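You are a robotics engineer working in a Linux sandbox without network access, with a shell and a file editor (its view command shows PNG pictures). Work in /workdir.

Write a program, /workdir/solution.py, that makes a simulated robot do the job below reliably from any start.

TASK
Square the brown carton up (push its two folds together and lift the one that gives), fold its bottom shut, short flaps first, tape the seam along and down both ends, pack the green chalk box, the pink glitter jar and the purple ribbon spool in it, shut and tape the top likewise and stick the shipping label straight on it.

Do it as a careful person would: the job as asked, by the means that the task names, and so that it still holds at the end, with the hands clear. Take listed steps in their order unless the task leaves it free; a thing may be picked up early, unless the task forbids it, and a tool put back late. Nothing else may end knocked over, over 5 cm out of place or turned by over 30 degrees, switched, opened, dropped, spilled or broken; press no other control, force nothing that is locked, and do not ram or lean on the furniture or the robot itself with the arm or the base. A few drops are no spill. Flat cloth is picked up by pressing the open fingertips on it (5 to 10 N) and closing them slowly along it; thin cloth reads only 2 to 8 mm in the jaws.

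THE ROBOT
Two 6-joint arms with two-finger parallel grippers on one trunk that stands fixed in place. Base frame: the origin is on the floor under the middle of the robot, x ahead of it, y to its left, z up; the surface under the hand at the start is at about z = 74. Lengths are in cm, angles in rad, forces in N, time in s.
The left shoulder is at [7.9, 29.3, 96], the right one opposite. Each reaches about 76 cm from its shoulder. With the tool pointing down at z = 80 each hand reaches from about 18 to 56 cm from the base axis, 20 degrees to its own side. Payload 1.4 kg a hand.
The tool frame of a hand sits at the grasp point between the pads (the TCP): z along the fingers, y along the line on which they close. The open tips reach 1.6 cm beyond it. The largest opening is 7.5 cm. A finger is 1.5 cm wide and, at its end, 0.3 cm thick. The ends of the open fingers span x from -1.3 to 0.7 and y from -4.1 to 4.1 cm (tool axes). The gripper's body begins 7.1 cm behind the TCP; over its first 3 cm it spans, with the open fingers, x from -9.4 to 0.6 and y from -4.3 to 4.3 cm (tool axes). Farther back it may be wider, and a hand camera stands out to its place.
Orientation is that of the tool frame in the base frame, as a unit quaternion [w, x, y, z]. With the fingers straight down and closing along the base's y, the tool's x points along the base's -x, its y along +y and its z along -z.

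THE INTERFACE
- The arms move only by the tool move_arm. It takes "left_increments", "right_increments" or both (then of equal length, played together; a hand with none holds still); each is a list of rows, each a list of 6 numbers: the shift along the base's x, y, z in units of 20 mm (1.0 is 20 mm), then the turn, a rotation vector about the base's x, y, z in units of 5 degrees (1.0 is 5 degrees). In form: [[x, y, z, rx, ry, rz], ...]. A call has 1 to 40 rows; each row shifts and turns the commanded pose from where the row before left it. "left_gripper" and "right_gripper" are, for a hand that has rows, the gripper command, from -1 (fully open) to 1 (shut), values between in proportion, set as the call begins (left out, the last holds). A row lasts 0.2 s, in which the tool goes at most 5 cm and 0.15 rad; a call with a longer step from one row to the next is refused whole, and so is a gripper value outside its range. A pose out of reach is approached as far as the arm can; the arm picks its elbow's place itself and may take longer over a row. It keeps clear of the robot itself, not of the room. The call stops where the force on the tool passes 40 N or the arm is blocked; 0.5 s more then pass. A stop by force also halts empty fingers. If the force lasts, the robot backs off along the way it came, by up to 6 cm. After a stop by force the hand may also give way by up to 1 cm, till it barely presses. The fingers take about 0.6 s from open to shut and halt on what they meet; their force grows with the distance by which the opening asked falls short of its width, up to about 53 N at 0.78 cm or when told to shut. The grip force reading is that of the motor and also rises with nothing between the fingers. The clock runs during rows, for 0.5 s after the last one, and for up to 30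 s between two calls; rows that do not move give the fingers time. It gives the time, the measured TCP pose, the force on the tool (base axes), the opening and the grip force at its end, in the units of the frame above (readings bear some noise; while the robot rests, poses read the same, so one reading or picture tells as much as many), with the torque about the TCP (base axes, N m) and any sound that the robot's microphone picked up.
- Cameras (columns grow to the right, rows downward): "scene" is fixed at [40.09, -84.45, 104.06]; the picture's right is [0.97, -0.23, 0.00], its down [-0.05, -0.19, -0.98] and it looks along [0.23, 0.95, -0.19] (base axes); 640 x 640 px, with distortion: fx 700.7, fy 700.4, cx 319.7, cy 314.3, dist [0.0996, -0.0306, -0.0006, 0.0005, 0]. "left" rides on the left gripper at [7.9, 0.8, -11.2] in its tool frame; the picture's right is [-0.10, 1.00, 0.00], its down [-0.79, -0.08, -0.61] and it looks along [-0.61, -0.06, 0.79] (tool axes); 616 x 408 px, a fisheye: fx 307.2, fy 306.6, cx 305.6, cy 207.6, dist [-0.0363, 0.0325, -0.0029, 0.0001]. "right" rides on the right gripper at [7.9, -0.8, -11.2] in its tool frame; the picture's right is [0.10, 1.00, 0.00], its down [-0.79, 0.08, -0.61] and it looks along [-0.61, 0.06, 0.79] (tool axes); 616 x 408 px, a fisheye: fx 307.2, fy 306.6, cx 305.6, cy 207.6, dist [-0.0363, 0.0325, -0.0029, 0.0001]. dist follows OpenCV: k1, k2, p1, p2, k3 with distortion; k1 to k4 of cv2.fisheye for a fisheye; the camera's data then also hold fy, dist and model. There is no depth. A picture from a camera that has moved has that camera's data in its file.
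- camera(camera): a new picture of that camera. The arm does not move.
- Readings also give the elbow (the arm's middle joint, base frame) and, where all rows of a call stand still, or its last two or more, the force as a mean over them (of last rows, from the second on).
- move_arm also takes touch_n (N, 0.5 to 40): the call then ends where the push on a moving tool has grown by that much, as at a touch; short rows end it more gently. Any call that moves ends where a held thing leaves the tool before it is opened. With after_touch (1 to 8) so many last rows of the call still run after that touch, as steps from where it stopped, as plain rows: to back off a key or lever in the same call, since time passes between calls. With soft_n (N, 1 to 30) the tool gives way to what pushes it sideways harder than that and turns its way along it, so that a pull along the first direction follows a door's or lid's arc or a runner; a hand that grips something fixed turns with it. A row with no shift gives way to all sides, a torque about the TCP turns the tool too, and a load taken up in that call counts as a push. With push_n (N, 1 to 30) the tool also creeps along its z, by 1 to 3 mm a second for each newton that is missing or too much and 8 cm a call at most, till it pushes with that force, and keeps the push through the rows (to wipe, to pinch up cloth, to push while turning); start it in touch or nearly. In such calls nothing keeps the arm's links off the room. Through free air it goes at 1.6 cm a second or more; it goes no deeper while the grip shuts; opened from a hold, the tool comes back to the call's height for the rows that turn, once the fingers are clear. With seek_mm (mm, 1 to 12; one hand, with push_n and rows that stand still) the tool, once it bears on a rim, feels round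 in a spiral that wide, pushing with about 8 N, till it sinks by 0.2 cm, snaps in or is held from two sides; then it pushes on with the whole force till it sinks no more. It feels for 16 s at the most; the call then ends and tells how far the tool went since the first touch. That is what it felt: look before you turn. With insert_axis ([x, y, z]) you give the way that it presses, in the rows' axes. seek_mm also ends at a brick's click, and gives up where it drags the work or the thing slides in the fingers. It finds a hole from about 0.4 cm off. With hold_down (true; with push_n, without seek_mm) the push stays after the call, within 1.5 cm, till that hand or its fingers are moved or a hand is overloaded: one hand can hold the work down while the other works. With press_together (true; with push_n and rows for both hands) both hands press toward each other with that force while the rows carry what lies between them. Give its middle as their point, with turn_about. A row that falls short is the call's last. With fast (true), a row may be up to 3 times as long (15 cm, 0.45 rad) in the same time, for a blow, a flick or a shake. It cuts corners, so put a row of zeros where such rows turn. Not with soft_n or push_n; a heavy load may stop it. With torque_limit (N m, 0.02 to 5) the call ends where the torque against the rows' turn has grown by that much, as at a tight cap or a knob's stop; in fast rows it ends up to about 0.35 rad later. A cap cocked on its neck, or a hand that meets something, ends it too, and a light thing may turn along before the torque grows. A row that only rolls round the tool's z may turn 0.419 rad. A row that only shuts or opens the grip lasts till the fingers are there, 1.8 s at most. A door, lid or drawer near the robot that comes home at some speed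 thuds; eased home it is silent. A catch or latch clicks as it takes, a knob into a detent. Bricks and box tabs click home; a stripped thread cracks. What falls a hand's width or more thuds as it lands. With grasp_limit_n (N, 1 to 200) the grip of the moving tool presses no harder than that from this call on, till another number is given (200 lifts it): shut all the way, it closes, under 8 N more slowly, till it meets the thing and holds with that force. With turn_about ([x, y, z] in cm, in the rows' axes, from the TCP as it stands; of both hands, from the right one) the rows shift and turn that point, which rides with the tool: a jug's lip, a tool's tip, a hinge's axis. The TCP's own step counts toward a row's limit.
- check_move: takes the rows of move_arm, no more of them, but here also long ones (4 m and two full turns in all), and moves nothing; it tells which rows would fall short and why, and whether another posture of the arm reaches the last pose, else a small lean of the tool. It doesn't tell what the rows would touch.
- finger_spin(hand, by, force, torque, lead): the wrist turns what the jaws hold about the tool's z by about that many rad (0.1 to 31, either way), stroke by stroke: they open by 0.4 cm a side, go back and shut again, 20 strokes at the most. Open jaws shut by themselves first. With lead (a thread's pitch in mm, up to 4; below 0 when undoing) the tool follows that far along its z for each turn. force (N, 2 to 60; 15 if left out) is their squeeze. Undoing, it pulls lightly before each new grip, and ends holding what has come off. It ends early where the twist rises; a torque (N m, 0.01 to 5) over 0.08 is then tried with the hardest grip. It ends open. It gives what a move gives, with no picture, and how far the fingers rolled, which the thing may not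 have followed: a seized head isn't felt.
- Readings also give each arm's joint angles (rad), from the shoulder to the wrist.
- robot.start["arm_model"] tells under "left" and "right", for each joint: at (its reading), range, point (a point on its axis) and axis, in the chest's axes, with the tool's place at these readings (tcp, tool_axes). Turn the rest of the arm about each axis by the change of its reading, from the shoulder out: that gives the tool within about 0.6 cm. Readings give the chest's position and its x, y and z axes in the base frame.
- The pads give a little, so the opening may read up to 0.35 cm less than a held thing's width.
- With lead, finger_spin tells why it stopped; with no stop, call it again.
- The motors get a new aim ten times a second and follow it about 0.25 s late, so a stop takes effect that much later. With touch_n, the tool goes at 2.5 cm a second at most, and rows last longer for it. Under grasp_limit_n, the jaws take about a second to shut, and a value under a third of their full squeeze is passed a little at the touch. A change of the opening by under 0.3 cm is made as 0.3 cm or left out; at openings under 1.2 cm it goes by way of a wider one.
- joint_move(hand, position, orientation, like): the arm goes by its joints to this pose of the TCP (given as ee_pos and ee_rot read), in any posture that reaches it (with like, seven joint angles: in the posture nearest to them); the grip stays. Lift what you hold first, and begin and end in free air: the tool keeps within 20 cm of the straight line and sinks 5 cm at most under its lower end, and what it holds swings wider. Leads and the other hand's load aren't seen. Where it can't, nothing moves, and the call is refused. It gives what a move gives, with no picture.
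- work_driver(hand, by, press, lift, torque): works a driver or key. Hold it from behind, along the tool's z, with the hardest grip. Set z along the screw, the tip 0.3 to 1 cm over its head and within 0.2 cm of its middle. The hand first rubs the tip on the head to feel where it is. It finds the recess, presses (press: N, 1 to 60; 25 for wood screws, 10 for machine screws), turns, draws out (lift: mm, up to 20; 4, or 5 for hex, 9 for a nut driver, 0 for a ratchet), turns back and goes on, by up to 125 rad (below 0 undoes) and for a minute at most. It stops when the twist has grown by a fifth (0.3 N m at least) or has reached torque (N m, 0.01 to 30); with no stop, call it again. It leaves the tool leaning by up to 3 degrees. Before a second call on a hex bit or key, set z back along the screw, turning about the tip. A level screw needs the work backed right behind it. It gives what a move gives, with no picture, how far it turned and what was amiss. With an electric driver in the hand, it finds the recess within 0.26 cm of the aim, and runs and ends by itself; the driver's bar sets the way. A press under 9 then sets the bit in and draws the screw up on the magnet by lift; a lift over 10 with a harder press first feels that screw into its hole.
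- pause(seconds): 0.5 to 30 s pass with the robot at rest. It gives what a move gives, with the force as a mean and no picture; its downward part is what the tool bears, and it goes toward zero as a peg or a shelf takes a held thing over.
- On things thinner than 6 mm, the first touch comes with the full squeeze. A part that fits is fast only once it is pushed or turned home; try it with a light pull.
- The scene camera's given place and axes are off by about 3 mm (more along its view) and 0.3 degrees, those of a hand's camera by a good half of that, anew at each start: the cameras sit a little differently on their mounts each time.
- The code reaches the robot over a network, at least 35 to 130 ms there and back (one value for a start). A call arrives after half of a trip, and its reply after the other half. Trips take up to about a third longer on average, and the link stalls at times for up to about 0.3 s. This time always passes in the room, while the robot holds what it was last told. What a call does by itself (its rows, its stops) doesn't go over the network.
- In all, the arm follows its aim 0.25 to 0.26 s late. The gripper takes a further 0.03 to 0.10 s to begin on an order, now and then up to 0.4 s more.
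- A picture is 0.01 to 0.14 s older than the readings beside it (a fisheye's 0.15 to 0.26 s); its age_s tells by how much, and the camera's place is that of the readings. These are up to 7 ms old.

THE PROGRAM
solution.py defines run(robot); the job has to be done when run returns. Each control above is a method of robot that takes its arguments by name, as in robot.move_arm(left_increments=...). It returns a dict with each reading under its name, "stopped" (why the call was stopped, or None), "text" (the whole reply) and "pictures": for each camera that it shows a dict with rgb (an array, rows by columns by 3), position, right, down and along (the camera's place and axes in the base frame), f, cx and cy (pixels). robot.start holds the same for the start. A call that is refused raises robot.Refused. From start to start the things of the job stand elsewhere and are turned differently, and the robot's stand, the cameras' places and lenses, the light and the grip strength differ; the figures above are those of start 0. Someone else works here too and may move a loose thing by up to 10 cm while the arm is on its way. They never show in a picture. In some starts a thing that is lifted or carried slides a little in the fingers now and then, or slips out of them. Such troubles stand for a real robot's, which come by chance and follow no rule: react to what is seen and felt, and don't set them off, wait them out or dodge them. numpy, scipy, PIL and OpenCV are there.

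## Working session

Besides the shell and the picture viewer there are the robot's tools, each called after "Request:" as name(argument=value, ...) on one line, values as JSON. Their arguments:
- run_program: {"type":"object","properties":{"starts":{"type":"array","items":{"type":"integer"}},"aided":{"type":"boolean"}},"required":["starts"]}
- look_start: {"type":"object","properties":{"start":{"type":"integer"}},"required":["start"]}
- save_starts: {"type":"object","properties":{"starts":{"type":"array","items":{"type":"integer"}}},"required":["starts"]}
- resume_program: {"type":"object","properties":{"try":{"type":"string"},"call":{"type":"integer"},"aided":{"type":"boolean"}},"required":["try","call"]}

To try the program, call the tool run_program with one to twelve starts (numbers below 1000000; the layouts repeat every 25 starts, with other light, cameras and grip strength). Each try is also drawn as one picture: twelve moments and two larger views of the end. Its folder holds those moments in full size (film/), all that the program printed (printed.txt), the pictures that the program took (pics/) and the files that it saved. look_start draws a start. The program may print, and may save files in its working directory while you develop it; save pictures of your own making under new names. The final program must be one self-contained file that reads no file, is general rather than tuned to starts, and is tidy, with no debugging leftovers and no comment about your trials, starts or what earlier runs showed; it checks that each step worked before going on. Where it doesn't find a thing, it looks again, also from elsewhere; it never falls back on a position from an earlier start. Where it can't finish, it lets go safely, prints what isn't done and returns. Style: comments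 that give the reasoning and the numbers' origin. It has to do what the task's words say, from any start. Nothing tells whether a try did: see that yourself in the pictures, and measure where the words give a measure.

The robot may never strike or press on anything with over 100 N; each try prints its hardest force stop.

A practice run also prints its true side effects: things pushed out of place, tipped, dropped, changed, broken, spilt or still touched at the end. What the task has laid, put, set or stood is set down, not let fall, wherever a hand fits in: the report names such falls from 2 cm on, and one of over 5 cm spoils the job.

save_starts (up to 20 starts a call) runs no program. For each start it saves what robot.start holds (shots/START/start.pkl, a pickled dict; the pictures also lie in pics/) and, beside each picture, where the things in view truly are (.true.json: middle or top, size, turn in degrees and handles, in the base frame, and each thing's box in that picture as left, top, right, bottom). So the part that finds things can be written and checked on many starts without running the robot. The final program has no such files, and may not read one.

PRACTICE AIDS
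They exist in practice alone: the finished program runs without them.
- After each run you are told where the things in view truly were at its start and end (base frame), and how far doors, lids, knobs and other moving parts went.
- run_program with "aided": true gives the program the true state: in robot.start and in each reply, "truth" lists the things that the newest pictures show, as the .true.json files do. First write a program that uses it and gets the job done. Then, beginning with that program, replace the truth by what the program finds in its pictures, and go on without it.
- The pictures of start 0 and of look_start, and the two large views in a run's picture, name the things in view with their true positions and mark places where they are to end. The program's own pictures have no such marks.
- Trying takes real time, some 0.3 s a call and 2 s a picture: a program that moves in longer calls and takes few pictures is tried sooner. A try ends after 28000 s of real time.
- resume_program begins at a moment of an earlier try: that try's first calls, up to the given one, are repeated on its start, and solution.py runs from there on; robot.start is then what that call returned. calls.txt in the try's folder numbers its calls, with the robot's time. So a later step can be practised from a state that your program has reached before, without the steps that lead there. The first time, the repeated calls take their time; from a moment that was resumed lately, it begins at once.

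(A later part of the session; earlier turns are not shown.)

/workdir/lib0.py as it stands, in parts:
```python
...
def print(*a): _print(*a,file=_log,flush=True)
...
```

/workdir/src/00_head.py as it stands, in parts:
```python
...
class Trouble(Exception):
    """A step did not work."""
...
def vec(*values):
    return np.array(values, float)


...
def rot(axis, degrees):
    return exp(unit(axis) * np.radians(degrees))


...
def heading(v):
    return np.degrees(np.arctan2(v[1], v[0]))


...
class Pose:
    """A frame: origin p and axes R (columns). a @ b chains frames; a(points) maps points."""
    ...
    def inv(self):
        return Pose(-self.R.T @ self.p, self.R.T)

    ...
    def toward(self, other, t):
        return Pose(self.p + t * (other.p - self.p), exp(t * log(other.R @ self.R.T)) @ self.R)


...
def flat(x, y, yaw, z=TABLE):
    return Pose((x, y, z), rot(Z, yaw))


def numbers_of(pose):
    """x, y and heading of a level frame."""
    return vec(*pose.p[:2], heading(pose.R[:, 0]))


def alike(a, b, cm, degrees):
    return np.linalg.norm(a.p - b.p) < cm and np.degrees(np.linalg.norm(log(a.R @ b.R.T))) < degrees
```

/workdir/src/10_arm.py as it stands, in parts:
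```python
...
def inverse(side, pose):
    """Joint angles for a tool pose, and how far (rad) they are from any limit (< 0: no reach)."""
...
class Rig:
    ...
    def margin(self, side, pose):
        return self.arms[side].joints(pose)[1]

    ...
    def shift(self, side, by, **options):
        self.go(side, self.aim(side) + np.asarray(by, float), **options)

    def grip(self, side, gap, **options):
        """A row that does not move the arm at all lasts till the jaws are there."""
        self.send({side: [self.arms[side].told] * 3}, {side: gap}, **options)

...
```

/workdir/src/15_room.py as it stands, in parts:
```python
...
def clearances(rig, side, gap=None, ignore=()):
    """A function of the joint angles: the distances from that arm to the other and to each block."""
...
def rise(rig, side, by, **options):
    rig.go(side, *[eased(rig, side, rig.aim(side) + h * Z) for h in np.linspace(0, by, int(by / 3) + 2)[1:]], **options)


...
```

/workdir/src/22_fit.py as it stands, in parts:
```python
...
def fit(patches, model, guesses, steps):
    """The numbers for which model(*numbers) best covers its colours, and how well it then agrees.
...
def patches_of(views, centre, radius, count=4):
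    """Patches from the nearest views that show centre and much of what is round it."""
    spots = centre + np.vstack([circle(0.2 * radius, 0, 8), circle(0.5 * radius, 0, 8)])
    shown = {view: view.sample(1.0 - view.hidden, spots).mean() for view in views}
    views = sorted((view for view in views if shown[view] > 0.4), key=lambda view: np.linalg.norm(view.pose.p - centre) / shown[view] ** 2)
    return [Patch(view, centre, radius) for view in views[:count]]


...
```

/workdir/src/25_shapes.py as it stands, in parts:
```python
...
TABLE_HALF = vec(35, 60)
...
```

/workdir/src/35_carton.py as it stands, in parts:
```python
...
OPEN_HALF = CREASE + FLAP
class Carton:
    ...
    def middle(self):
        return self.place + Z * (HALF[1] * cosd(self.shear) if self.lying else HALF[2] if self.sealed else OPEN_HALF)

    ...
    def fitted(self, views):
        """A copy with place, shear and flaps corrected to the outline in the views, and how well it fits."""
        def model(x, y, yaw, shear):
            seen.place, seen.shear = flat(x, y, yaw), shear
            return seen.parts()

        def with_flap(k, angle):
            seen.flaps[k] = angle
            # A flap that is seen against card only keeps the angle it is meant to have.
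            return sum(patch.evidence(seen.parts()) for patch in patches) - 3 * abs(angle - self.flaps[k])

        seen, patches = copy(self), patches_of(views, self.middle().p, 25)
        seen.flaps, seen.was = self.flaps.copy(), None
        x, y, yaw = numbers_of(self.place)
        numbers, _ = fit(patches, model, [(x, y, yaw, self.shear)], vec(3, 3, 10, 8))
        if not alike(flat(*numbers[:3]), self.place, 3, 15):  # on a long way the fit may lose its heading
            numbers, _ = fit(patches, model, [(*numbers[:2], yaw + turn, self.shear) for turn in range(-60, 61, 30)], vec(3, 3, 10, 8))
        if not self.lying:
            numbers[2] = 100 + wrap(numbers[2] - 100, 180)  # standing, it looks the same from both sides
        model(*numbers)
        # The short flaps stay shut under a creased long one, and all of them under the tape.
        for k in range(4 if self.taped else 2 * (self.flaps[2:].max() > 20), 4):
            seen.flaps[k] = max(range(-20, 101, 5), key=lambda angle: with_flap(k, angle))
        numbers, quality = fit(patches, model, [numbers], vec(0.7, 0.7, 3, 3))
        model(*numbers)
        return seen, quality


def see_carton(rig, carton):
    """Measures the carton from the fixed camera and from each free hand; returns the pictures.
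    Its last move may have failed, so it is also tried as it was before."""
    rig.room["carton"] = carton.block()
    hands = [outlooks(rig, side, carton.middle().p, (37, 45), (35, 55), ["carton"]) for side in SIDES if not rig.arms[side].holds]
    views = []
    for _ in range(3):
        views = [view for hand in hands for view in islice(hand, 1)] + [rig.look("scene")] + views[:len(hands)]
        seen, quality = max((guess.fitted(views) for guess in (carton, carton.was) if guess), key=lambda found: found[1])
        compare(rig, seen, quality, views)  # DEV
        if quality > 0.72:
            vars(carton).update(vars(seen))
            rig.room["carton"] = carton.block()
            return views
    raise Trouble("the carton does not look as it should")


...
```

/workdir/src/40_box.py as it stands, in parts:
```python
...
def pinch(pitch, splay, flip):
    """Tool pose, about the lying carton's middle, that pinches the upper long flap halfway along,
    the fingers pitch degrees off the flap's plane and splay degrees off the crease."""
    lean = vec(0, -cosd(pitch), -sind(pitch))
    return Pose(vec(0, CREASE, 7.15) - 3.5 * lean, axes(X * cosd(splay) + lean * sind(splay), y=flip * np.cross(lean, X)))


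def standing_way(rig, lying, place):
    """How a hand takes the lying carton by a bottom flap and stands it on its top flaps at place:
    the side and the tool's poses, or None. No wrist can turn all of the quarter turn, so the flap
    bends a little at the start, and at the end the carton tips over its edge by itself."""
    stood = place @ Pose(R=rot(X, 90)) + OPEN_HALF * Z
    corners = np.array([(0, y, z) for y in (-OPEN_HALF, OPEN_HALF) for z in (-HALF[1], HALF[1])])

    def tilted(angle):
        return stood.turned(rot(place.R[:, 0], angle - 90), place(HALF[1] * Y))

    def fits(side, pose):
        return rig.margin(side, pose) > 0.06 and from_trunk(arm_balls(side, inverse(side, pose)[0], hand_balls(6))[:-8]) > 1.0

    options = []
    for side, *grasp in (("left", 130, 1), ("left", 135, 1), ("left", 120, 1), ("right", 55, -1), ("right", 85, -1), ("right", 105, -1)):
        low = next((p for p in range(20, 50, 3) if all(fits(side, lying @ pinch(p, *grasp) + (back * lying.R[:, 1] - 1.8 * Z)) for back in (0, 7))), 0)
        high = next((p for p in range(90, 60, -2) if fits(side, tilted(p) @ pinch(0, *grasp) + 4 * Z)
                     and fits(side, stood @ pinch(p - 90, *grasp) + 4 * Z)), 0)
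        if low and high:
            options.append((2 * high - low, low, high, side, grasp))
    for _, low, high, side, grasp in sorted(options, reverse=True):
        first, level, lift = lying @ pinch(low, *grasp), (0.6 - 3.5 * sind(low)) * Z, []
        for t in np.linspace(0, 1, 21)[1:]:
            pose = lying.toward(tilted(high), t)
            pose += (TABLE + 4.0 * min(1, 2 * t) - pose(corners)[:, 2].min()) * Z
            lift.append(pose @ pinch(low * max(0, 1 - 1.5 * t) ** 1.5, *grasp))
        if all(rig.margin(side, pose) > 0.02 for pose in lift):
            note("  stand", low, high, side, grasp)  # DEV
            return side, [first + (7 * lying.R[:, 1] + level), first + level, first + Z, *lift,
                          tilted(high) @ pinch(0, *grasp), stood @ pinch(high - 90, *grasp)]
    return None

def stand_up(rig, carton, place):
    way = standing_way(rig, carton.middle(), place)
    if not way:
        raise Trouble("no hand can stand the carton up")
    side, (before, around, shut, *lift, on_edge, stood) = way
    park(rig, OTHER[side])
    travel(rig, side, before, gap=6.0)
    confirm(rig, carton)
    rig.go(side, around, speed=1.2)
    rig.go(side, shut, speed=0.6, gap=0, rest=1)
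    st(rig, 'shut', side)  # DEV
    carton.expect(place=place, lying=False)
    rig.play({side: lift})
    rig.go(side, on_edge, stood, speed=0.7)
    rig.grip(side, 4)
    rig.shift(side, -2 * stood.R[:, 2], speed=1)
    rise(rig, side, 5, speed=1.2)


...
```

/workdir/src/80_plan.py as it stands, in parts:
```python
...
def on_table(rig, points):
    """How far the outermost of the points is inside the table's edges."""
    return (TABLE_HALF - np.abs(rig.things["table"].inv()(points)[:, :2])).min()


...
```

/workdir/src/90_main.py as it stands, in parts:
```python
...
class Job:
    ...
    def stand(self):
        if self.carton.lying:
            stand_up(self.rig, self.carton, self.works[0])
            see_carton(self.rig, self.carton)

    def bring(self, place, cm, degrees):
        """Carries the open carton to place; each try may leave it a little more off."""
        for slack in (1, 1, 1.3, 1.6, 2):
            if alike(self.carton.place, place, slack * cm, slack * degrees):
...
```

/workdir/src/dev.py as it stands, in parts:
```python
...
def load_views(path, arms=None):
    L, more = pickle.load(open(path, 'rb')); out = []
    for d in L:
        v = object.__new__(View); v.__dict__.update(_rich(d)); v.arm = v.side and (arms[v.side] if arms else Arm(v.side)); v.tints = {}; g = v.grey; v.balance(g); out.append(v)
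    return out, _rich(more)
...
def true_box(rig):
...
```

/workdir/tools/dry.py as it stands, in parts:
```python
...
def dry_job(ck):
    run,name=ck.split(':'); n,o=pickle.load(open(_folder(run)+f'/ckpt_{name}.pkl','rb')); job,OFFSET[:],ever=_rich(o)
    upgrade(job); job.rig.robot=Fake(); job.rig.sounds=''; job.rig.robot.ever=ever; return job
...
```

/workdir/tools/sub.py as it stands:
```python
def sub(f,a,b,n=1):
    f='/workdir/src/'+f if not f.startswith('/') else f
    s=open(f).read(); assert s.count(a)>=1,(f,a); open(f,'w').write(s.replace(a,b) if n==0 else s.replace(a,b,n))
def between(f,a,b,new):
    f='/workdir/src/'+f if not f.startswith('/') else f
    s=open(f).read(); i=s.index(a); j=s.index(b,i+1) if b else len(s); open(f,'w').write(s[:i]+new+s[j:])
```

```bash
cd /workdir; python3 - <<'E'
exec(open('/workdir/tools/sub.py').read())
sub('35_carton.py','''            seen.place, seen.shear = flat(x, y, yaw), shear
''','''            seen.place, seen.shear = flat(x, y, yaw), np.clip(shear, -15, 15)  # it springs back to within 10 degrees
''')
sub('35_carton.py','''        x, y, yaw = numbers_of(self.place)
        numbers, _ = fit(patches, model, [(x, y, yaw, self.shear)], vec(3, 3, 10, 8))
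        if not alike(flat(*numbers[:3]), self.place, 3, 15):  # on a long way the fit may lose its heading
            numbers, _ = fit(patches, model, [(*numbers[:2], yaw + turn, self.shear) for turn in range(-60, 61, 30)], vec(3, 3, 10, 8))
''','''        (x, y, yaw), before = numbers_of(self.place), self.place
        numbers, _ = fit(patches, model, [(x, y, yaw, self.shear)], vec(3, 3, 10, 8))
        for _ in range(2):
            # On a long way the fit may lose its heading, and the carton may leave the patches.
            if not alike(flat(*numbers[:3]), before, 3, 15):
                before = seen.place = flat(*numbers[:3])
                patches = patches_of(views, seen.middle().p, 25)
                numbers, _ = fit(patches, model, [(*numbers[:2], yaw + turn, self.shear) for turn in range(-60, 61, 30)], vec(3, 3, 10, 8))
''')
sub('35_carton.py','''        if quality > 0.72:
''','''        # A true fit agrees in 80 % of the pixels and more, less the label's; the floor is brown, too.
        if quality > 0.79 - 0.08 * carton.labelled and (np.abs(rig.things["table"].inv()(seen.place.p))[:2] < TABLE_HALF).all():
''')
sub('90_main.py','''            see_carton(self.rig, self.carton)

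    def bring(''','''            see_carton(self.rig, self.carton)
        if self.carton.lying:
            raise Trouble("the carton still lies")

    def bring(''')
E
cat > /tmp/t.py <<'E'
exec(open('/workdir/tools/dev.py').read())
for f,place,lying in (('097_start105/see_195',(46.5,-14.5,137),False),('097_start105/see_202',(46.5,-14.5,137),False),('095_start105/see_184',(46.5,-14.5,137),False),('095_start105/see_184',(41.6,-7.8,93.4),True),('095_start121/see_164',(46.5,-13,137),False)):
    views,more=load_views(f'/workdir/runs/{f}.pkl')
    c=Carton(flat(*place)); c.lying=lying; c.shear=-2
    t=time.time(); seen,q=c.fitted(views)
    class R: pass
    r=R(); r.robot=R(); r.robot.truth=more['truth']; b=true_box(r)
    print(f,numbers_of(seen.place),seen.shear,seen.flaps,round(q,2),'true',b.p,heading(b.R[:,0]),round(time.time()-t,1))
E
python3 /tmp/t.py; cat src/80_plan.py
```

```text
097_start105/see_195 [ 41.9   4.  147.3] 2.5013965121530037 [  0.   0. -10.   5.] 0.79 true [42.9  4.7 86.1] 151.9528368265303 2.9
097_start105/see_202 [ 42.3   4.3 151.1] 7.420377219000327 [20.  0.  5.  0.] 0.82 true [42.9  4.7 86.1] 151.9528368265303 3.4
095_start105/see_184 [ 27.8   4.9 161.2] 15.0 [ 10. -20.  45.   0.] 0.71 true [27.6  7.6 84.7] -172.84426474052376 1.9
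095_start105/see_184 [25.3 10.8 94.2] -15.0 [-20.  10.   0. -15.] 0.8 true [27.6  7.6 84.7] -172.84426474052376 2.2
095_start121/see_164 [ 51.7  -6.2 144.3] 7.459857162934863 [ 0.  0. -5.  0.] 0.84 true [52.4 -6.5 86.1] 139.30485807836538 2.0


# ---------------------------------------------------------------- where to work
# Each stage needs both arms in certain poses round the carton. Its place is chosen so that these
# are in easy reach and clear of the feeder and the leaflet; loose things in the way are moved.

STAYING = "feeder", "label", "leaflet"


def dots(block):
    """A block as points, for measuring its distance from other blocks."""
    pose, half = block
    points = np.array(list(product(*[np.linspace(-h, h, int(h / 2) + 2) for h in half])))
    return np.column_stack([pose(points), np.zeros(len(points))])


def on_table(rig, points):
    """How far the outermost of the points is inside the table's edges."""
    return (TABLE_HALF - np.abs(rig.things["table"].inv()(points)[:, :2])).min()


def judge(rig, tools, solids):
    """For tools (side, pose, the hand's balls) and solid blocks: how well they fit in, as for ease
    but less a little for each loose thing in the way, and the balls that they take up."""
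    margin = 10 * min(rig.margin(side, pose) for side, pose, _ in tools)
    if margin < 0:
        return margin - 9, None
    arms = np.vstack([arm_balls(side, inverse(side, pose)[0], hand)[:-4] for side, pose, hand in tools])
    swept = np.vstack([arms, *map(dots, solids)])
    room = min(from_trunk(arms), *(to_block(swept, *rig.room[name]) for name in STAYING))
    crowd = sum(to_block(swept, *rig.room[name]) < 1.5 for name in ("gun", *ITEMS) if name in rig.room)
    return min(margin, room / 2, 1.2) - 0.08 * crowd, swept


def choose(what, options):
    """options: (score, balls, place). The best place and its balls."""
    score, swept, place = max(options, key=lambda option: option[0], default=(0, None, None))
    if swept is None:
        raise Trouble(f"there is no room to {what}")
    note("  place to", what, numbers_of(place), score)  # DEV
    return place, swept


def work_needs(place, sealed):
    """What shutting the bottom and turning the carton over takes, or, once that is sealed, the top and the label."""
    hand, carton = hand_balls(4), Carton(place)
    carton.lying, carton.sealed = False, sealed
    lid, with_gun = carton.lid(), np.vstack([hand, placed(WORK_GRIP.inv(), GUN_BALLS)])
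    left = [*(long_flap_tool(g, angle) for g in (1, -1) for angle in (0, 76)), BRACE, holding_tool(0, 34), holding_tool(7.5, 34)]
    tools = [("left", lid @ pose, hand) for pose in left]
    tools += [(side, lid @ short_flap_tool(side, angle)[0], hand) for side in SIDES for angle in (0, OVERBEND)]
    tools += [("right", lid @ gun_tool(*at), with_gun) for at in ((-15, TAIL, -10), (-AT_WALL, 1, -10), (AT_WALL, TAIL, 55), (15, 3, 27))]
    if sealed:
        tools += [("left", lid @ pinched(x, LABEL_Y, 1) @ label_grip(0), hand) for x in (3, 8)] + [("right", lid @ thumb(3.5, 0), hand)]
    else:
        for carton.lying in (False, True):
            tools += [(side, pose @ pivot_grip(side, carton.lying, out), hand) for side in SIDES for pose in turning_way(carton, place)[::3] for out in (0, 3)]
    return tools, [(place + 9 * Z, vec(HALF[0], HALF[1] if sealed else 12, 9))]


def choose_work(rig, sealed):
    """The seam points at the left arm, at about 137 degrees: only then do gun and left hand pass each other."""
    options, best = [], vec(50, -14.5) if sealed else vec(46.5, -13)
    for dx, dy, yaw in product(np.arange(-4, 4.1, 1), np.arange(-6, 6.1, 1.5), (134, 137, 140)):
        place = flat(*best + (dx, dy), yaw)
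        score, swept = judge(rig, *work_needs(place, sealed))
        overhang = max(0, 0.5 - on_table(rig, place(cuboid(-HALF, HALF))))
        options.append((score - 0.3 * overhang - 0.03 * np.hypot(dx, dy) - 0.02 * abs(yaw - 137), swept, place))
    return choose("fold and tape", options)


def choose_packing(rig, works):
    options, hand = [], hand_balls(6)
    for x, y, yaw in product(range(36, 52, 2), range(-12, 5, 2), range(30, 80, 10)):
        place = flat(x, y, yaw)
        tools = [("left", place @ pose + h * Z, hand) for pose in PACKED.values() for h in (0, 11)]
        if min(rig.margin(*tool[:2]) for tool in tools) > 0:
            way = [work.toward(place, t) for work in works for t in (0.33, 0.67, 1)]
            tools += [("right", max((pose @ grip for grip in flap_grips(HALF[2] + CREASE)[::5]), key=lambda tool: rig.margin("right", tool)), hand)
                      for pose in way[:4]]
            score, swept = judge(rig, tools, [(pose + 8.7 * Z, vec(*HALF[:2], 8.7)) for pose in way[:5]])
            overhang = max(0, 2.5 - on_table(rig, place(cuboid(-HALF, HALF) / 2)))
            options.append((score - 0.3 * overhang - 0.01 * np.hypot(x - 42, y + 4) - 0.003 * abs(yaw - 50), swept, place))
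    return choose("pack", options)


def squaring_needs(place):
    tools = [("left", place @ fold_tool("left", FOLD + out, up), hand_balls(0)) for out, up in ((0, 0), (0.9, -0.5), (0.9, 3.5), (4, 1), (8, 10))]
    tools += [("right", place @ fold_tool("right", -FOLD - 0.9, up), hand_balls(1)) for up in (-0.5, 3.5)]
    tools += [("right", place @ rising_fold(angle), hand_balls(3)) for angle in (45, 90, 125)]
    return tools, [block_at("flat carton", place), (place @ Pose((12, 0, 11)), vec(14, 12.1, 3.5))]


def free_spots(rig, swept, blocks):
    """Places for a thing to pack, clear of swept and the blocks. The table's near left corner
    comes first: there may be little room."""
    corner = rig.things["table"]((6 - TABLE_HALF[0], TABLE_HALF[1] - 6, 0))
    for x, y in sorted(product(range(24, 62, 2), range(-24, 46, 2)), key=lambda at: np.hypot(at[0] - max(corner[0], 32), at[1] - min(corner[1], 32))):
        spot = vec(x, y, TABLE + 1.5, 2.6)[None]
        if on_table(rig, spot[:, :3]) > 4 and min(to_block(spot, *block) for block in blocks) > 3 and (swept is None or to_balls(swept, spot) > 2):
            yield x, y


def choose_squaring(rig, work, needed):
    """The raised fold must be on the robot's right; the less the carton has to be slid, the better."""
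    now, options = rig.things["flat carton"], []
    for place in [now] + [flat(*n) for n in product(range(42, 56, 3), range(-31, -6, 3), (numbers_of(now)[2], *range(70, 126, 11)))]:
        tools, solids = squaring_needs(place)
        if on_table(rig, place(np.array([X, -X]) * (FOLD + 1))) > 2 and place.R[1, 0] > 0.8:
            score, swept = judge(rig, tools, solids + [block_at("flat carton", pose) for pose in sliding_way(now, place)[1:-1]])
            if swept is not None and place is not now:  # sliding may end a little off
                score = min(score, 0.6 + min(judge(rig, *squaring_needs(place + 1.5 * off))[0] for off in (X, -X, Y, -Y)))
            # The robot may take an arm for blocked once a joint yields by some 0.2 rad.
            strain = max(np.abs(torques(side, inverse(side, pose)[0], 16 * place.R[:, 0], TIP) / STIFFNESS)[:4].max() for side, pose, _ in tools[::5])
            score -= 5 * max(0, strain - 0.14)
            shift, turn = np.linalg.norm(place.p - now.p), np.linalg.norm(log(place.R @ now.R.T))
            options.append((score - 0.01 * shift - 0.1 * turn - 0.1 * (shift > 1) - 0.1 * (turn > 0.01), swept, place))
    # Of these the best from which the carton can be stood up, and which leaves the things room (15 spots each).
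    fit_for = []
    for score, swept, place in sorted(options, key=lambda option: -option[0]):
        if swept is None or score < max([option[0] for option in fit_for], default=-9):
            break
        way = standing_way(rig, place @ Pose((6.8, 0, HALF[1])), work)
        if way:
            stand_score, more = judge(rig, [(way[0], pose, hand_balls(6)) for pose in way[1][::4]], [])
            swept = swept if more is None else np.vstack([swept, more])
            room = sum(y > -10 for _, y in free_spots(rig, np.vstack([swept, needed]), [rig.room[name] for name in STAYING]))
            fit_for.append((score + min(0, stand_score - 0.5) + 0.03 * min(0, room - 50), swept, place))
    return choose("square the carton", fit_for)


def gun_places(rig, swept, grips):
    """Options, as for choose, to lay the gun clear of swept where it can be taken in those grips."""
    for x, y, yaw in product(range(38, 75, 3), range(-70, -39, 3), range(-24, 100, 12)):
        place = flat(x, y, yaw) @ Pose(-BLOCKS["gun"][0].p * (1, 1, 0))
        score, more = judge(rig, [("right", place @ grip + h * Z, hand_balls(6)) for grip in grips for h in (0, 5)], [block_at("gun", place)])
        if more is not None:
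            # It lies on its side plate; the handle may stand out over the table's edge.
            support = on_table(rig, place(np.array([(0, 0, 0), (-10.5, 11.7, 0), (-16, 3.4, 0)]))) / 4
            score = min(score, to_block(swept, *block_at("gun", place)) / 2, support)
            yield score - 0.005 * np.linalg.norm(place.p - rig.things["gun"].p), more, place


def clear_item(rig, name, swept, needed):
    """Moves a thing till its place has the best grade to be had, which must be the needed one at least:
    1 if the left hand reaches it, 2 if it is also clear of swept, 3 if it can be packed from there."""
    def grade(pose, least=0):
        clear = to_block(swept, *block_at(name, pose)) > 1.5
        if clear and handiest(rig, "left", name, pose, PACKING_LEANS)[0] > 0.6:
            return 3
        return 1 + clear if least <= 1 + clear and handiest(rig, "left", name, pose, MOVING_LEANS)[0] > 0.3 else 0

    def places(side, grip, least):
        others = [block for other, block in rig.room.items() if other != name]
        for spot, yaw in product(free_spots(rig, swept if least > 1 else None, others), range(0, 360, 20)):
            pose = flat(*spot, yaw)
            if (grip_ease(rig, side, name, pose @ grip) > 0.6 and grade(plain(name, pose), least) >= least
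                    and min(to_block(dots(block_at(name, pose)), *block) for block in others) > 2):
                yield pose

    def better(side, grip):
        return next((place for least in range(3, grade(rig.things[name]), -1) for place in places(side, grip, least)), None)

    for _ in range(4):
        side = "left" if grade(rig.things[name]) else "right"
        if not better(side, handiest(rig, side, name, rig.things[name], MOVING_LEANS)[1]):
            break
        grip = take_item(rig, side, name, MOVING_LEANS)
        place = better(side, grip) or rig.things[name]
        note("  moves", name, side, numbers_of(rig.things[name]), numbers_of(place), grade(place))  # DEV
        set_down(rig, side, place)
    if grade(rig.things[name]) < needed:
        raise Trouble(f"found no place for the {name}")
```

```bash
cd /workdir; cp src/40_box.py /tmp/40_old.py; python3 - <<'E'
exec(open('/workdir/tools/sub.py').read())
sub('35_carton.py','''        # A true fit agrees in 80 % of the pixels and more, less the label's; the floor is brown, too.
        if quality > 0.79 - 0.08 * carton.labelled and (np.abs(rig.things["table"].inv()(seen.place.p))[:2] < TABLE_HALF).all():
''','''        # A true fit agrees in 80 % of the pixels or more. A false one needs all the shear it may have, or the brown floor.
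        if quality > 0.75 and abs(seen.shear) < 14 and on_table(rig, seen.place.p[None]) > 0:
''')
sub('40_box.py','''    the side and the tool's poses, or None. No wrist can turn all of the quarter turn, so the flap
    bends a little at the start, and at the end the carton tips over its edge by itself."""
    stood = place @ Pose(R=rot(X, 90)) + OPEN_HALF * Z
''','''    the side and the tool's poses, or None. No wrist can turn all of the quarter turn, so the flap
    bends a little at the start. Hanging from it, the carton sags by some 16 degrees; it lands on
    its near edge and is tipped upright over that, which takes the hand 6 cm farther."""
    stood, sag = place @ Pose(R=rot(X, 90)) + OPEN_HALF * Z, 6 * place.R[:, 1]
''')
sub('40_box.py','''if fits(side, tilted(p) @ pinch(0, *grasp) + 4 * Z)''','''if fits(side, tilted(p) @ pinch(0, *grasp) + (sag + 4 * Z))''')
sub('40_box.py','''            pose = lying.toward(tilted(high), t)''','''            pose = lying.toward(tilted(high) + sag, t)''')
sub('40_box.py','''    rig.grip(side, 4)
    rig.shift(side, -2 * stood.R[:, 2], speed=1)
    rise(rig, side, 5, speed=1.2)''','''    rig.grip(side, 4)
    rig.shift(side, -2 * stood.R[:, 2], speed=1)
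    rise(rig, side, 7, speed=1.2)''')
E
cat tools/dry.py | head -60; cat > /tmp/t.py <<'E'
exec(open('/workdir/tools/dry.py').read())
old={**globals()}; exec(open('/tmp/40_old.py').read(),old)
for d in sorted(glob.glob('/workdir/runs/095_*/ckpt_3.pkl'))+sorted(glob.glob('/workdir/runs/093_start1[12][27]/ckpt_3.pkl')):
    job=dry_job(d.split('/')[-2]+':3'); rig=job.rig
    print(d.split('/')[-2],numbers_of(job.carton.place))
    for f in (old['standing_way'],standing_way):
        w=f(rig,job.carton.middle(),job.works[0])
        if w:
            side,P=w; cl_=clearances(rig,side,6,['carton'])
            print('      margins',round(min(rig.margin(side,p) for p in P),2),'clear',round(min(cl_(inverse(side,p)[0])[2:].min() for p in P),1),round(min(cl_(inverse(side,p)[0])[0] for p in P),1))
E
python3 /tmp/t.py | paste - - - - - | cut -c1-220
```

```text
exec(open('/workdir/tools/dev.py').read())
class Fake:
    n=0; truth={}; ever={}
    def pause(s,**k): return {}
def _dry_send(self,told,gaps=None,**o):
    for s in told:
        a=self.arms[s]; a.read=a.joints(a.aim)[0]
        if gaps and gaps.get(s) is not None: self.reply[s+'_finger_gap']=max(gaps[s],GRIPGAP.get(s,0))
    self.robot.n+=1; ROWS[0]+=len(told[s])
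GRIPGAP={}; ROWS=[0]
Rig.send=_dry_send
def _dry_play(self,paths,gaps=None,*a,**o):
    out=''
    for s,P in paths.items():
        m=min(self.arms[s].joints(p)[1] for p in P); d=clearances(self,s,(gaps or {}).get(s))
        D=np.min([d(inverse(s,p)[0]) for p in P[::2]+P[-1:]],0); names=['ahead','arm']+list({**FIXED,**self.room})
        bad=[f'{n}={v:.1f}' for n,v in zip(names,D) if v<DRY_MIN[0] and n not in DRY_IGNORE]
        if m<DRY_MIN[1] or bad: out+=f' {s[0]} m={m:.2f} '+' '.join(bad)
        F=np.asarray((o.get('pushes') or (a and a[0]) or {}).get(s,self.arms[s].push),float); q=inverse(s,P[-1])[0]; e=(self.arms[s].load(q,F)/STIFFNESS)[:4]
        if np.abs(e).max()>0.105: out+=f' {s[0]} e={np.round(e,2).tolist()}'
    if out:
        import inspect; f=[x for x in inspect.stack()[1:7] if x.function not in('go','shift','grip','travel','_dry_play','rise')][0]
        print(f'  dry#{self.robot.n} {f.function}:{f.lineno}',out)
    return _play(self,paths,gaps,*a,**o)
DRY_MIN=[0.5,0.03]; DRY_IGNORE={'table'}
Rig.play=_dry_play
def _folder(run): return sorted(glob.glob(f'/workdir/runs/{run}*'),key=len)[0]
def dry_job(ck):
    run,name=ck.split(':'); n,o=pickle.load(open(_folder(run)+f'/ckpt_{name}.pkl','rb')); job,OFFSET[:],ever=_rich(o)
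    upgrade(job); job.rig.robot=Fake(); job.rig.sounds=''; job.rig.robot.ever=ever; return job
def old_rig(ck):
    run,name=ck.split(':'); n,o=pickle.load(open(_folder(run)+f'/ckpt_{name}.pkl','rb')); rig,S=_rich(o)
    rig.robot=Fake(); rig.things={}; rig.scene_error=Pose()
    for a in rig.arms.values(): a.holds=None
    return rig
def st(*a,**k): pass
note0=note
def note(*a):
    if not (a and (isinstance(a[0],dict) or str(a[0]).startswith("#"))): note0(*a)
true_box=lambda rig: Pose()
showerr=showpivots=showbox=checkpoint=dump_views=showgun=showitem=showlabel=showflat=angles_=compare=st
def surveyed(k,run='066'):
    rig=old_rig(f'{run}_start{k}:raw'); V,M=load_views(f'/workdir/runs/{run}_start{k}/survey.pkl',rig.arms); f=f'/tmp/cal2_{run}_{k}.pkl'
    if os.path.exists(f):
        errs,poses,c,rig.scene_error=_rich(pickle.load(open(f,'rb')))
        for a,e in zip(rig.arms.values(),errs): a.error=e
        for v,p in zip(V,poses): v.pose=p
        put(rig,'flat carton',c)
    else:
        assert calibrated(rig,M['carton'],V); pickle.dump(_plain(([a.error for a in rig.arms.values()],[v.pose for v in V],rig.things['flat carton'],rig.scene_error)),open(f,'wb'))
    return rig,V,M['truth']
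TRUE={**NAMES,'gun':'blue tape gun','feeder':'shipping label'}
def true_pose(T,n):
    if n=='flat carton': return true_flat(T)
    t=T.get(TRUE.get(n))
    if t is None: return None
    p=flat(*t['centre'][:2],t['yaw']+90*(n=='feeder'))
    return p@Pose((14.15,-5.05,0)) if n=='gun' else p
def topdown(rig,swept=None,marks=(),S=5,zmax=90):
    im=np.full((80*S,150*S,3),255,np.uint8); px=lambda p:(int((60-p[1])*S),int((90-p[0])*S))
095_start100 [ 47.7 -13.7  73.1]	  stand 23 90 left [135, 1]	      margins 0.39 clear 2.8 15.5	  stand 23 90 left [135, 1]	      margins 0.39 clear 2.8 15.5
095_start101 [ 49.  -14.5  78.6]	  stand 23 90 left [135, 1]	      margins 0.15 clear 2.9 16.2	  stand 23 90 left [135, 1]	      margins 0.15 clear 2.9 16.2
095_start105 [41.6 -7.8 93.4]	  stand 29 86 right [105, -1]	      margins 0.15 clear 1.8 7.0	  stand 29 86 right [105, -1]	      margins 0.2 clear 1.8 7.0
095_start114 [ 44.  -19.9  84.4]	  stand 26 90 left [135, 1]	      margins 0.68 clear 1.6 10.4	  stand 26 90 left [135, 1]	      margins 0.68 clear 1.6 10.4
095_start115 [ 44.7 -23.4  77.7]	  stand 26 90 left [135, 1]	      margins 0.76 clear 2.6 12.6	  stand 26 90 left [135, 1]	      margins 0.76 clear 2.6 12.6
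095_start118 [ 44.1 -23.2  79.3]	  stand 26 90 left [135, 1]	      margins 0.69 clear 1.9 11.6	  stand 26 90 left [135, 1]	      margins 0.69 clear 1.9 11.6
095_start120 [46.1 -7.9 86. ]	  stand 26 90 left [135, 1]	      margins 0.5 clear 2.7 12.1	  stand 26 90 left [135, 1]	      margins 0.5 clear 2.7 12.1
095_start121 [44.   1.1 79.7]	  stand 29 84 right [105, -1]	      margins 0.05 clear 2.2 11.8	  stand 29 84 right [105, -1]	      margins 0.05 clear 2.2 11.8
095_start123 [ 45.9 -11.2  84.9]	  stand 26 90 left [135, 1]	      margins 0.55 clear 2.7 12.1	  stand 26 90 left [135, 1]	      margins 0.55 clear 2.7 12.1
095_start124 [ 44.6 -22.6  75.7]	  stand 26 88 right [105, -1]	      margins 0.1 clear 1.2 12.9	  stand 26 88 right [105, -1]	      margins 0.21 clear 1.2 12.9
093_start112 [ 49.6 -16.5  78.2]	  stand 20 90 left [135, 1]	      margins 0.47 clear 2.3 16.6	  stand 20 90 left [135, 1]	      margins 0.47 clear 2.3 16.6
093_start117 [ 49.8 -17.   77.9]	  stand 20 90 left [135, 1]	      margins 0.43 clear 2.5 16.9	  stand 20 90 left [135, 1]	      margins 0.43 clear 2.5 16.9
093_start122 [42.7 -7.7 86.8]	  stand 35 90 left [135, 1]	      margins 0.54 clear 1.3 10.1	  stand 35 90 left [135, 1]	      margins 0.54 clear 1.3 10.1
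```

```bash
cd /workdir; cat src/70_pack.py; sed -n '/===== 7/,$p' runs/095_start100/log.txt | cut -c1-200 | head -50; grep -n "place to\|moves" runs/095_start100/log.txt
```

```text
# ---------------------------------------------------------------- the things to pack
# Frame of each: origin under its middle, x along its length.

PACKING_LEANS, MOVING_LEANS = (-10, -20), (-20, -30, -10, 5, 20, 35, 48)


def packed(x, y, z, bearing, sideways, endways):
    return Pose((x, y, z), exp(np.radians([sideways, endways, 0])) @ rot(Z, bearing) @ DOWN)


# Where the tool lets each go, in the carton's frame. The hand with its camera is longer than the
# carton, so it leans away from the camera, which then clears the flaps.
# They stand in a row with the tall jar in the middle, where the short flaps do not reach down.
PACKED = {"chalk box": packed(-7.2, 0, 5.3, 0, -4, 11), "glitter jar": packed(2.0, -1.0, 5.7, 180, -7, -11),
          "ribbon spool": packed(7.2, 0.8, 5.7, 185, 4, -6)}


def item_grip(name, bearing, lean):
    """Tool pose, in a thing's frame, whose fingertips reach 1.5 cm down its sides. The chalk box
    is taken near one end, so that the rest of it lies under the palm."""
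    along = 2.0 * cosd(bearing) * (name == "chalk box")
    return Pose((along, 0, ITEMS[name][2] - 1.5), aslant(bearing, lean)) @ Pose((0.3, 0, -1.6 + abs(lean) / 90))


def grip_ease(rig, side, name, tool):
    if rig.margin(side, tool) < 0.02:
        return -1.0
    return min(1.5, ease(rig, side, [tool, eased(rig, side, tool + 6 * Z)], ignore=(name, "table", "other arm")))


def handiest(rig, side, name, pose, leans):
    """The ease of the best grip on a thing at pose, and that grip; of equals, the earlier lean."""
    best = (-9, None)
    for lean in leans:
        grips = [item_grip(name, bearing, lean) for bearing in range(0, 360, 180 if name == "chalk box" else 15)]
        option = max(((grip_ease(rig, side, name, pose @ grip), grip) for grip in grips), key=lambda option: option[0])
        if option[0] > best[0] + 0.1:
            best = option
        if best[0] > 1.0:
            break
    return best


def holding(rig, side, name):
    return -0.7 < rig.gap(side) - ITEMS[name][1] < 0.4


def check_hold(rig, side):
    name = rig.arms[side].holds[0]
    if not holding(rig, side, name):
        raise Trouble(f"lost the {name}")


def take_item(rig, side, name, leans):
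    def choose(pose):
        score, grip = handiest(rig, side, name, pose, leans)
        if score < 0:
            raise Trouble(f"the {name} is out of reach")
        return grip

    park(rig, OTHER[side])
    grip = close_in(rig, side, name, choose, 7.5)
    rig.grip(side, 0, grasp_limit_n=20)  # thirty times their weight, and short of denting them
    st(rig, name, side); showitem(rig, name, side)  # DEV
    if not holding(rig, side, name):
        raise Trouble(f"missed the {name}")
    del rig.room[name]
    arm = rig.arms[side]
    arm.holds = name, grip
    arm.held = placed(grip.inv(), np.array([(x * (ITEMS[name][0] - 4.6), 0, 1.5, 3.0) for x in (-0.5, 0.5)]))
    rise(rig, side, 6)
    check_hold(rig, side)
    return grip


def let_go(rig, side, height):
    arm = rig.arms[side]
    check_hold(rig, side)
    rig.grip(side, ITEMS[arm.holds[0]][1] + 0.9, grasp_limit_n=200)
    arm.empty()
    rise(rig, side, height, speed=1.2)


def set_down(rig, side, place):
    name, grip = rig.arms[side].holds
    travel(rig, side, eased(rig, side, place @ grip + 5 * Z))
    rig.go(side, place @ grip + 2 * Z)
    rig.settle(side)
    rig.go(side, place @ grip + -0.2 * Z, speed=0.5)
    let_go(rig, side, 6)
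    put(rig, name, place)


def packing_way(rig, name, place):
    """Straight down, but a centimetre farther from the end wall till the thing is inside."""
    inward = -np.sign(PACKED[name].p[0]) * (name != "glitter jar") * X
    return [eased(rig, "left", place @ (PACKED[name] + (h * Z + (h > 3) * inward))) for h in (18, 14, 11, 8, 5, 2.5, 0)]


def pack_item(rig, name, carton):
    take_item(rig, "left", name, PACKING_LEANS)
    way = packing_way(rig, name, carton.place)
    travel(rig, "left", way[0])
    confirm(rig, carton)
    rig.go("left", way[1])
    rig.settle("left")
    check_hold(rig, "left")
    rig.go("left", *way[2:], speed=0.8)
    st(rig, 'in', 'left'); showbox(rig); showitem(rig, name)  # DEV
    let_go(rig, "left", 16)
    showitem(rig, name)  # DEV
===== 7 pack it
  confirm [ 0.1  0.  -0.4] 0.98 0.97
  #382 SEE 35.9 -3.9 58.9 S sh -1 (0 0 0 0) q 0.92 | err 0.3 0.2 -0.1 -0 wall 89.6 B -,90,90,90 T 0,0,0,0
TROUBLE the chalk box is out of reach ['clear_item:grip = take_item(rig, side, name, MOVING', 'take_item:grip = close_in(rig, side, name, choose,', 'close_in:grip = choose(rig.things[name])', 'choose:
  #390 SEE 35.7 -3.8 59.4 S sh 0 (0 0 0 0) q 0.91 | err 0.3 0.0 -0.1 -1 wall 89.6 B -,90,90,90 T 0,0,0,0
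TROUBLE the chalk box is out of reach ['clear_item:grip = take_item(rig, side, name, MOVING', 'take_item:grip = close_in(rig, side, name, choose,', 'close_in:grip = choose(rig.things[name])', 'choose:
  #398 SEE 35.7 -3.9 59.4 S sh -1 (0 0 0 0) q 0.92 | err 0.4 0.1 -0.0 -1 wall 89.6 B 90,90,90,90 T 0,0,0,0
TROUBLE the chalk box is out of reach ['clear_item:grip = take_item(rig, side, name, MOVING', 'take_item:grip = close_in(rig, side, name, choose,', 'close_in:grip = choose(rig.things[name])', 'choose:
  #406 SEE 35.7 -3.8 59.3 S sh 0 (0 0 0 0) q 0.91 | err 0.3 0.0 -0.1 -1 wall 89.6 B -,90,90,90 T 0,0,0,0
TROUBLE the chalk box is out of reach ['clear_item:grip = take_item(rig, side, name, MOVING', 'take_item:grip = close_in(rig, side, name, choose,', 'close_in:grip = choose(rig.things[name])', 'choose:
  sees gun [ 58.9 -69.9  10.2] 0.77 2
  hover 415 gun [0.6 0.8 2.9] 0.81
      err -2.1 -0.2 yaw 2.1
  hover 418 gun [ 0.2 -0.1 -0.2] 0.79
      err -2.3 -0.3 yaw 1.9
#420 gun r tip 38.3 -70.7 75.4 lag -0.0 -0.1 0.4 (1 -1 0) F (-3 3 0) g 2.2
    gun centre off -2.4 0.4 -0.3 yaw 11.0 tilt 2
    gun centre off -1.8 0.1 -0.3 yaw 11.0 tilt 1
      err -1.6 -0.1 yaw 2.0
      err -1.6 -0.1 yaw 2.0
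  sees gun [ 68.6 -51.2  11.2] 0.74 2
CKPT 12 433 924.4
===== 12 END
12:  place to fold and tape [ 46.5 -13.  137. ] 1.2
13:  place to fold and tape [ 51. -16. 137.] 1.15
14:  place to pack [36. -4. 60.] 1.0
16:  place to square the carton [ 45. -22.  81.] 0.65
17:  place to lay the gun [ 64.5 -50.8  36. ] 1.1
18:  place to lay the gun aside [ 59. -69.  12.] 0.98
```

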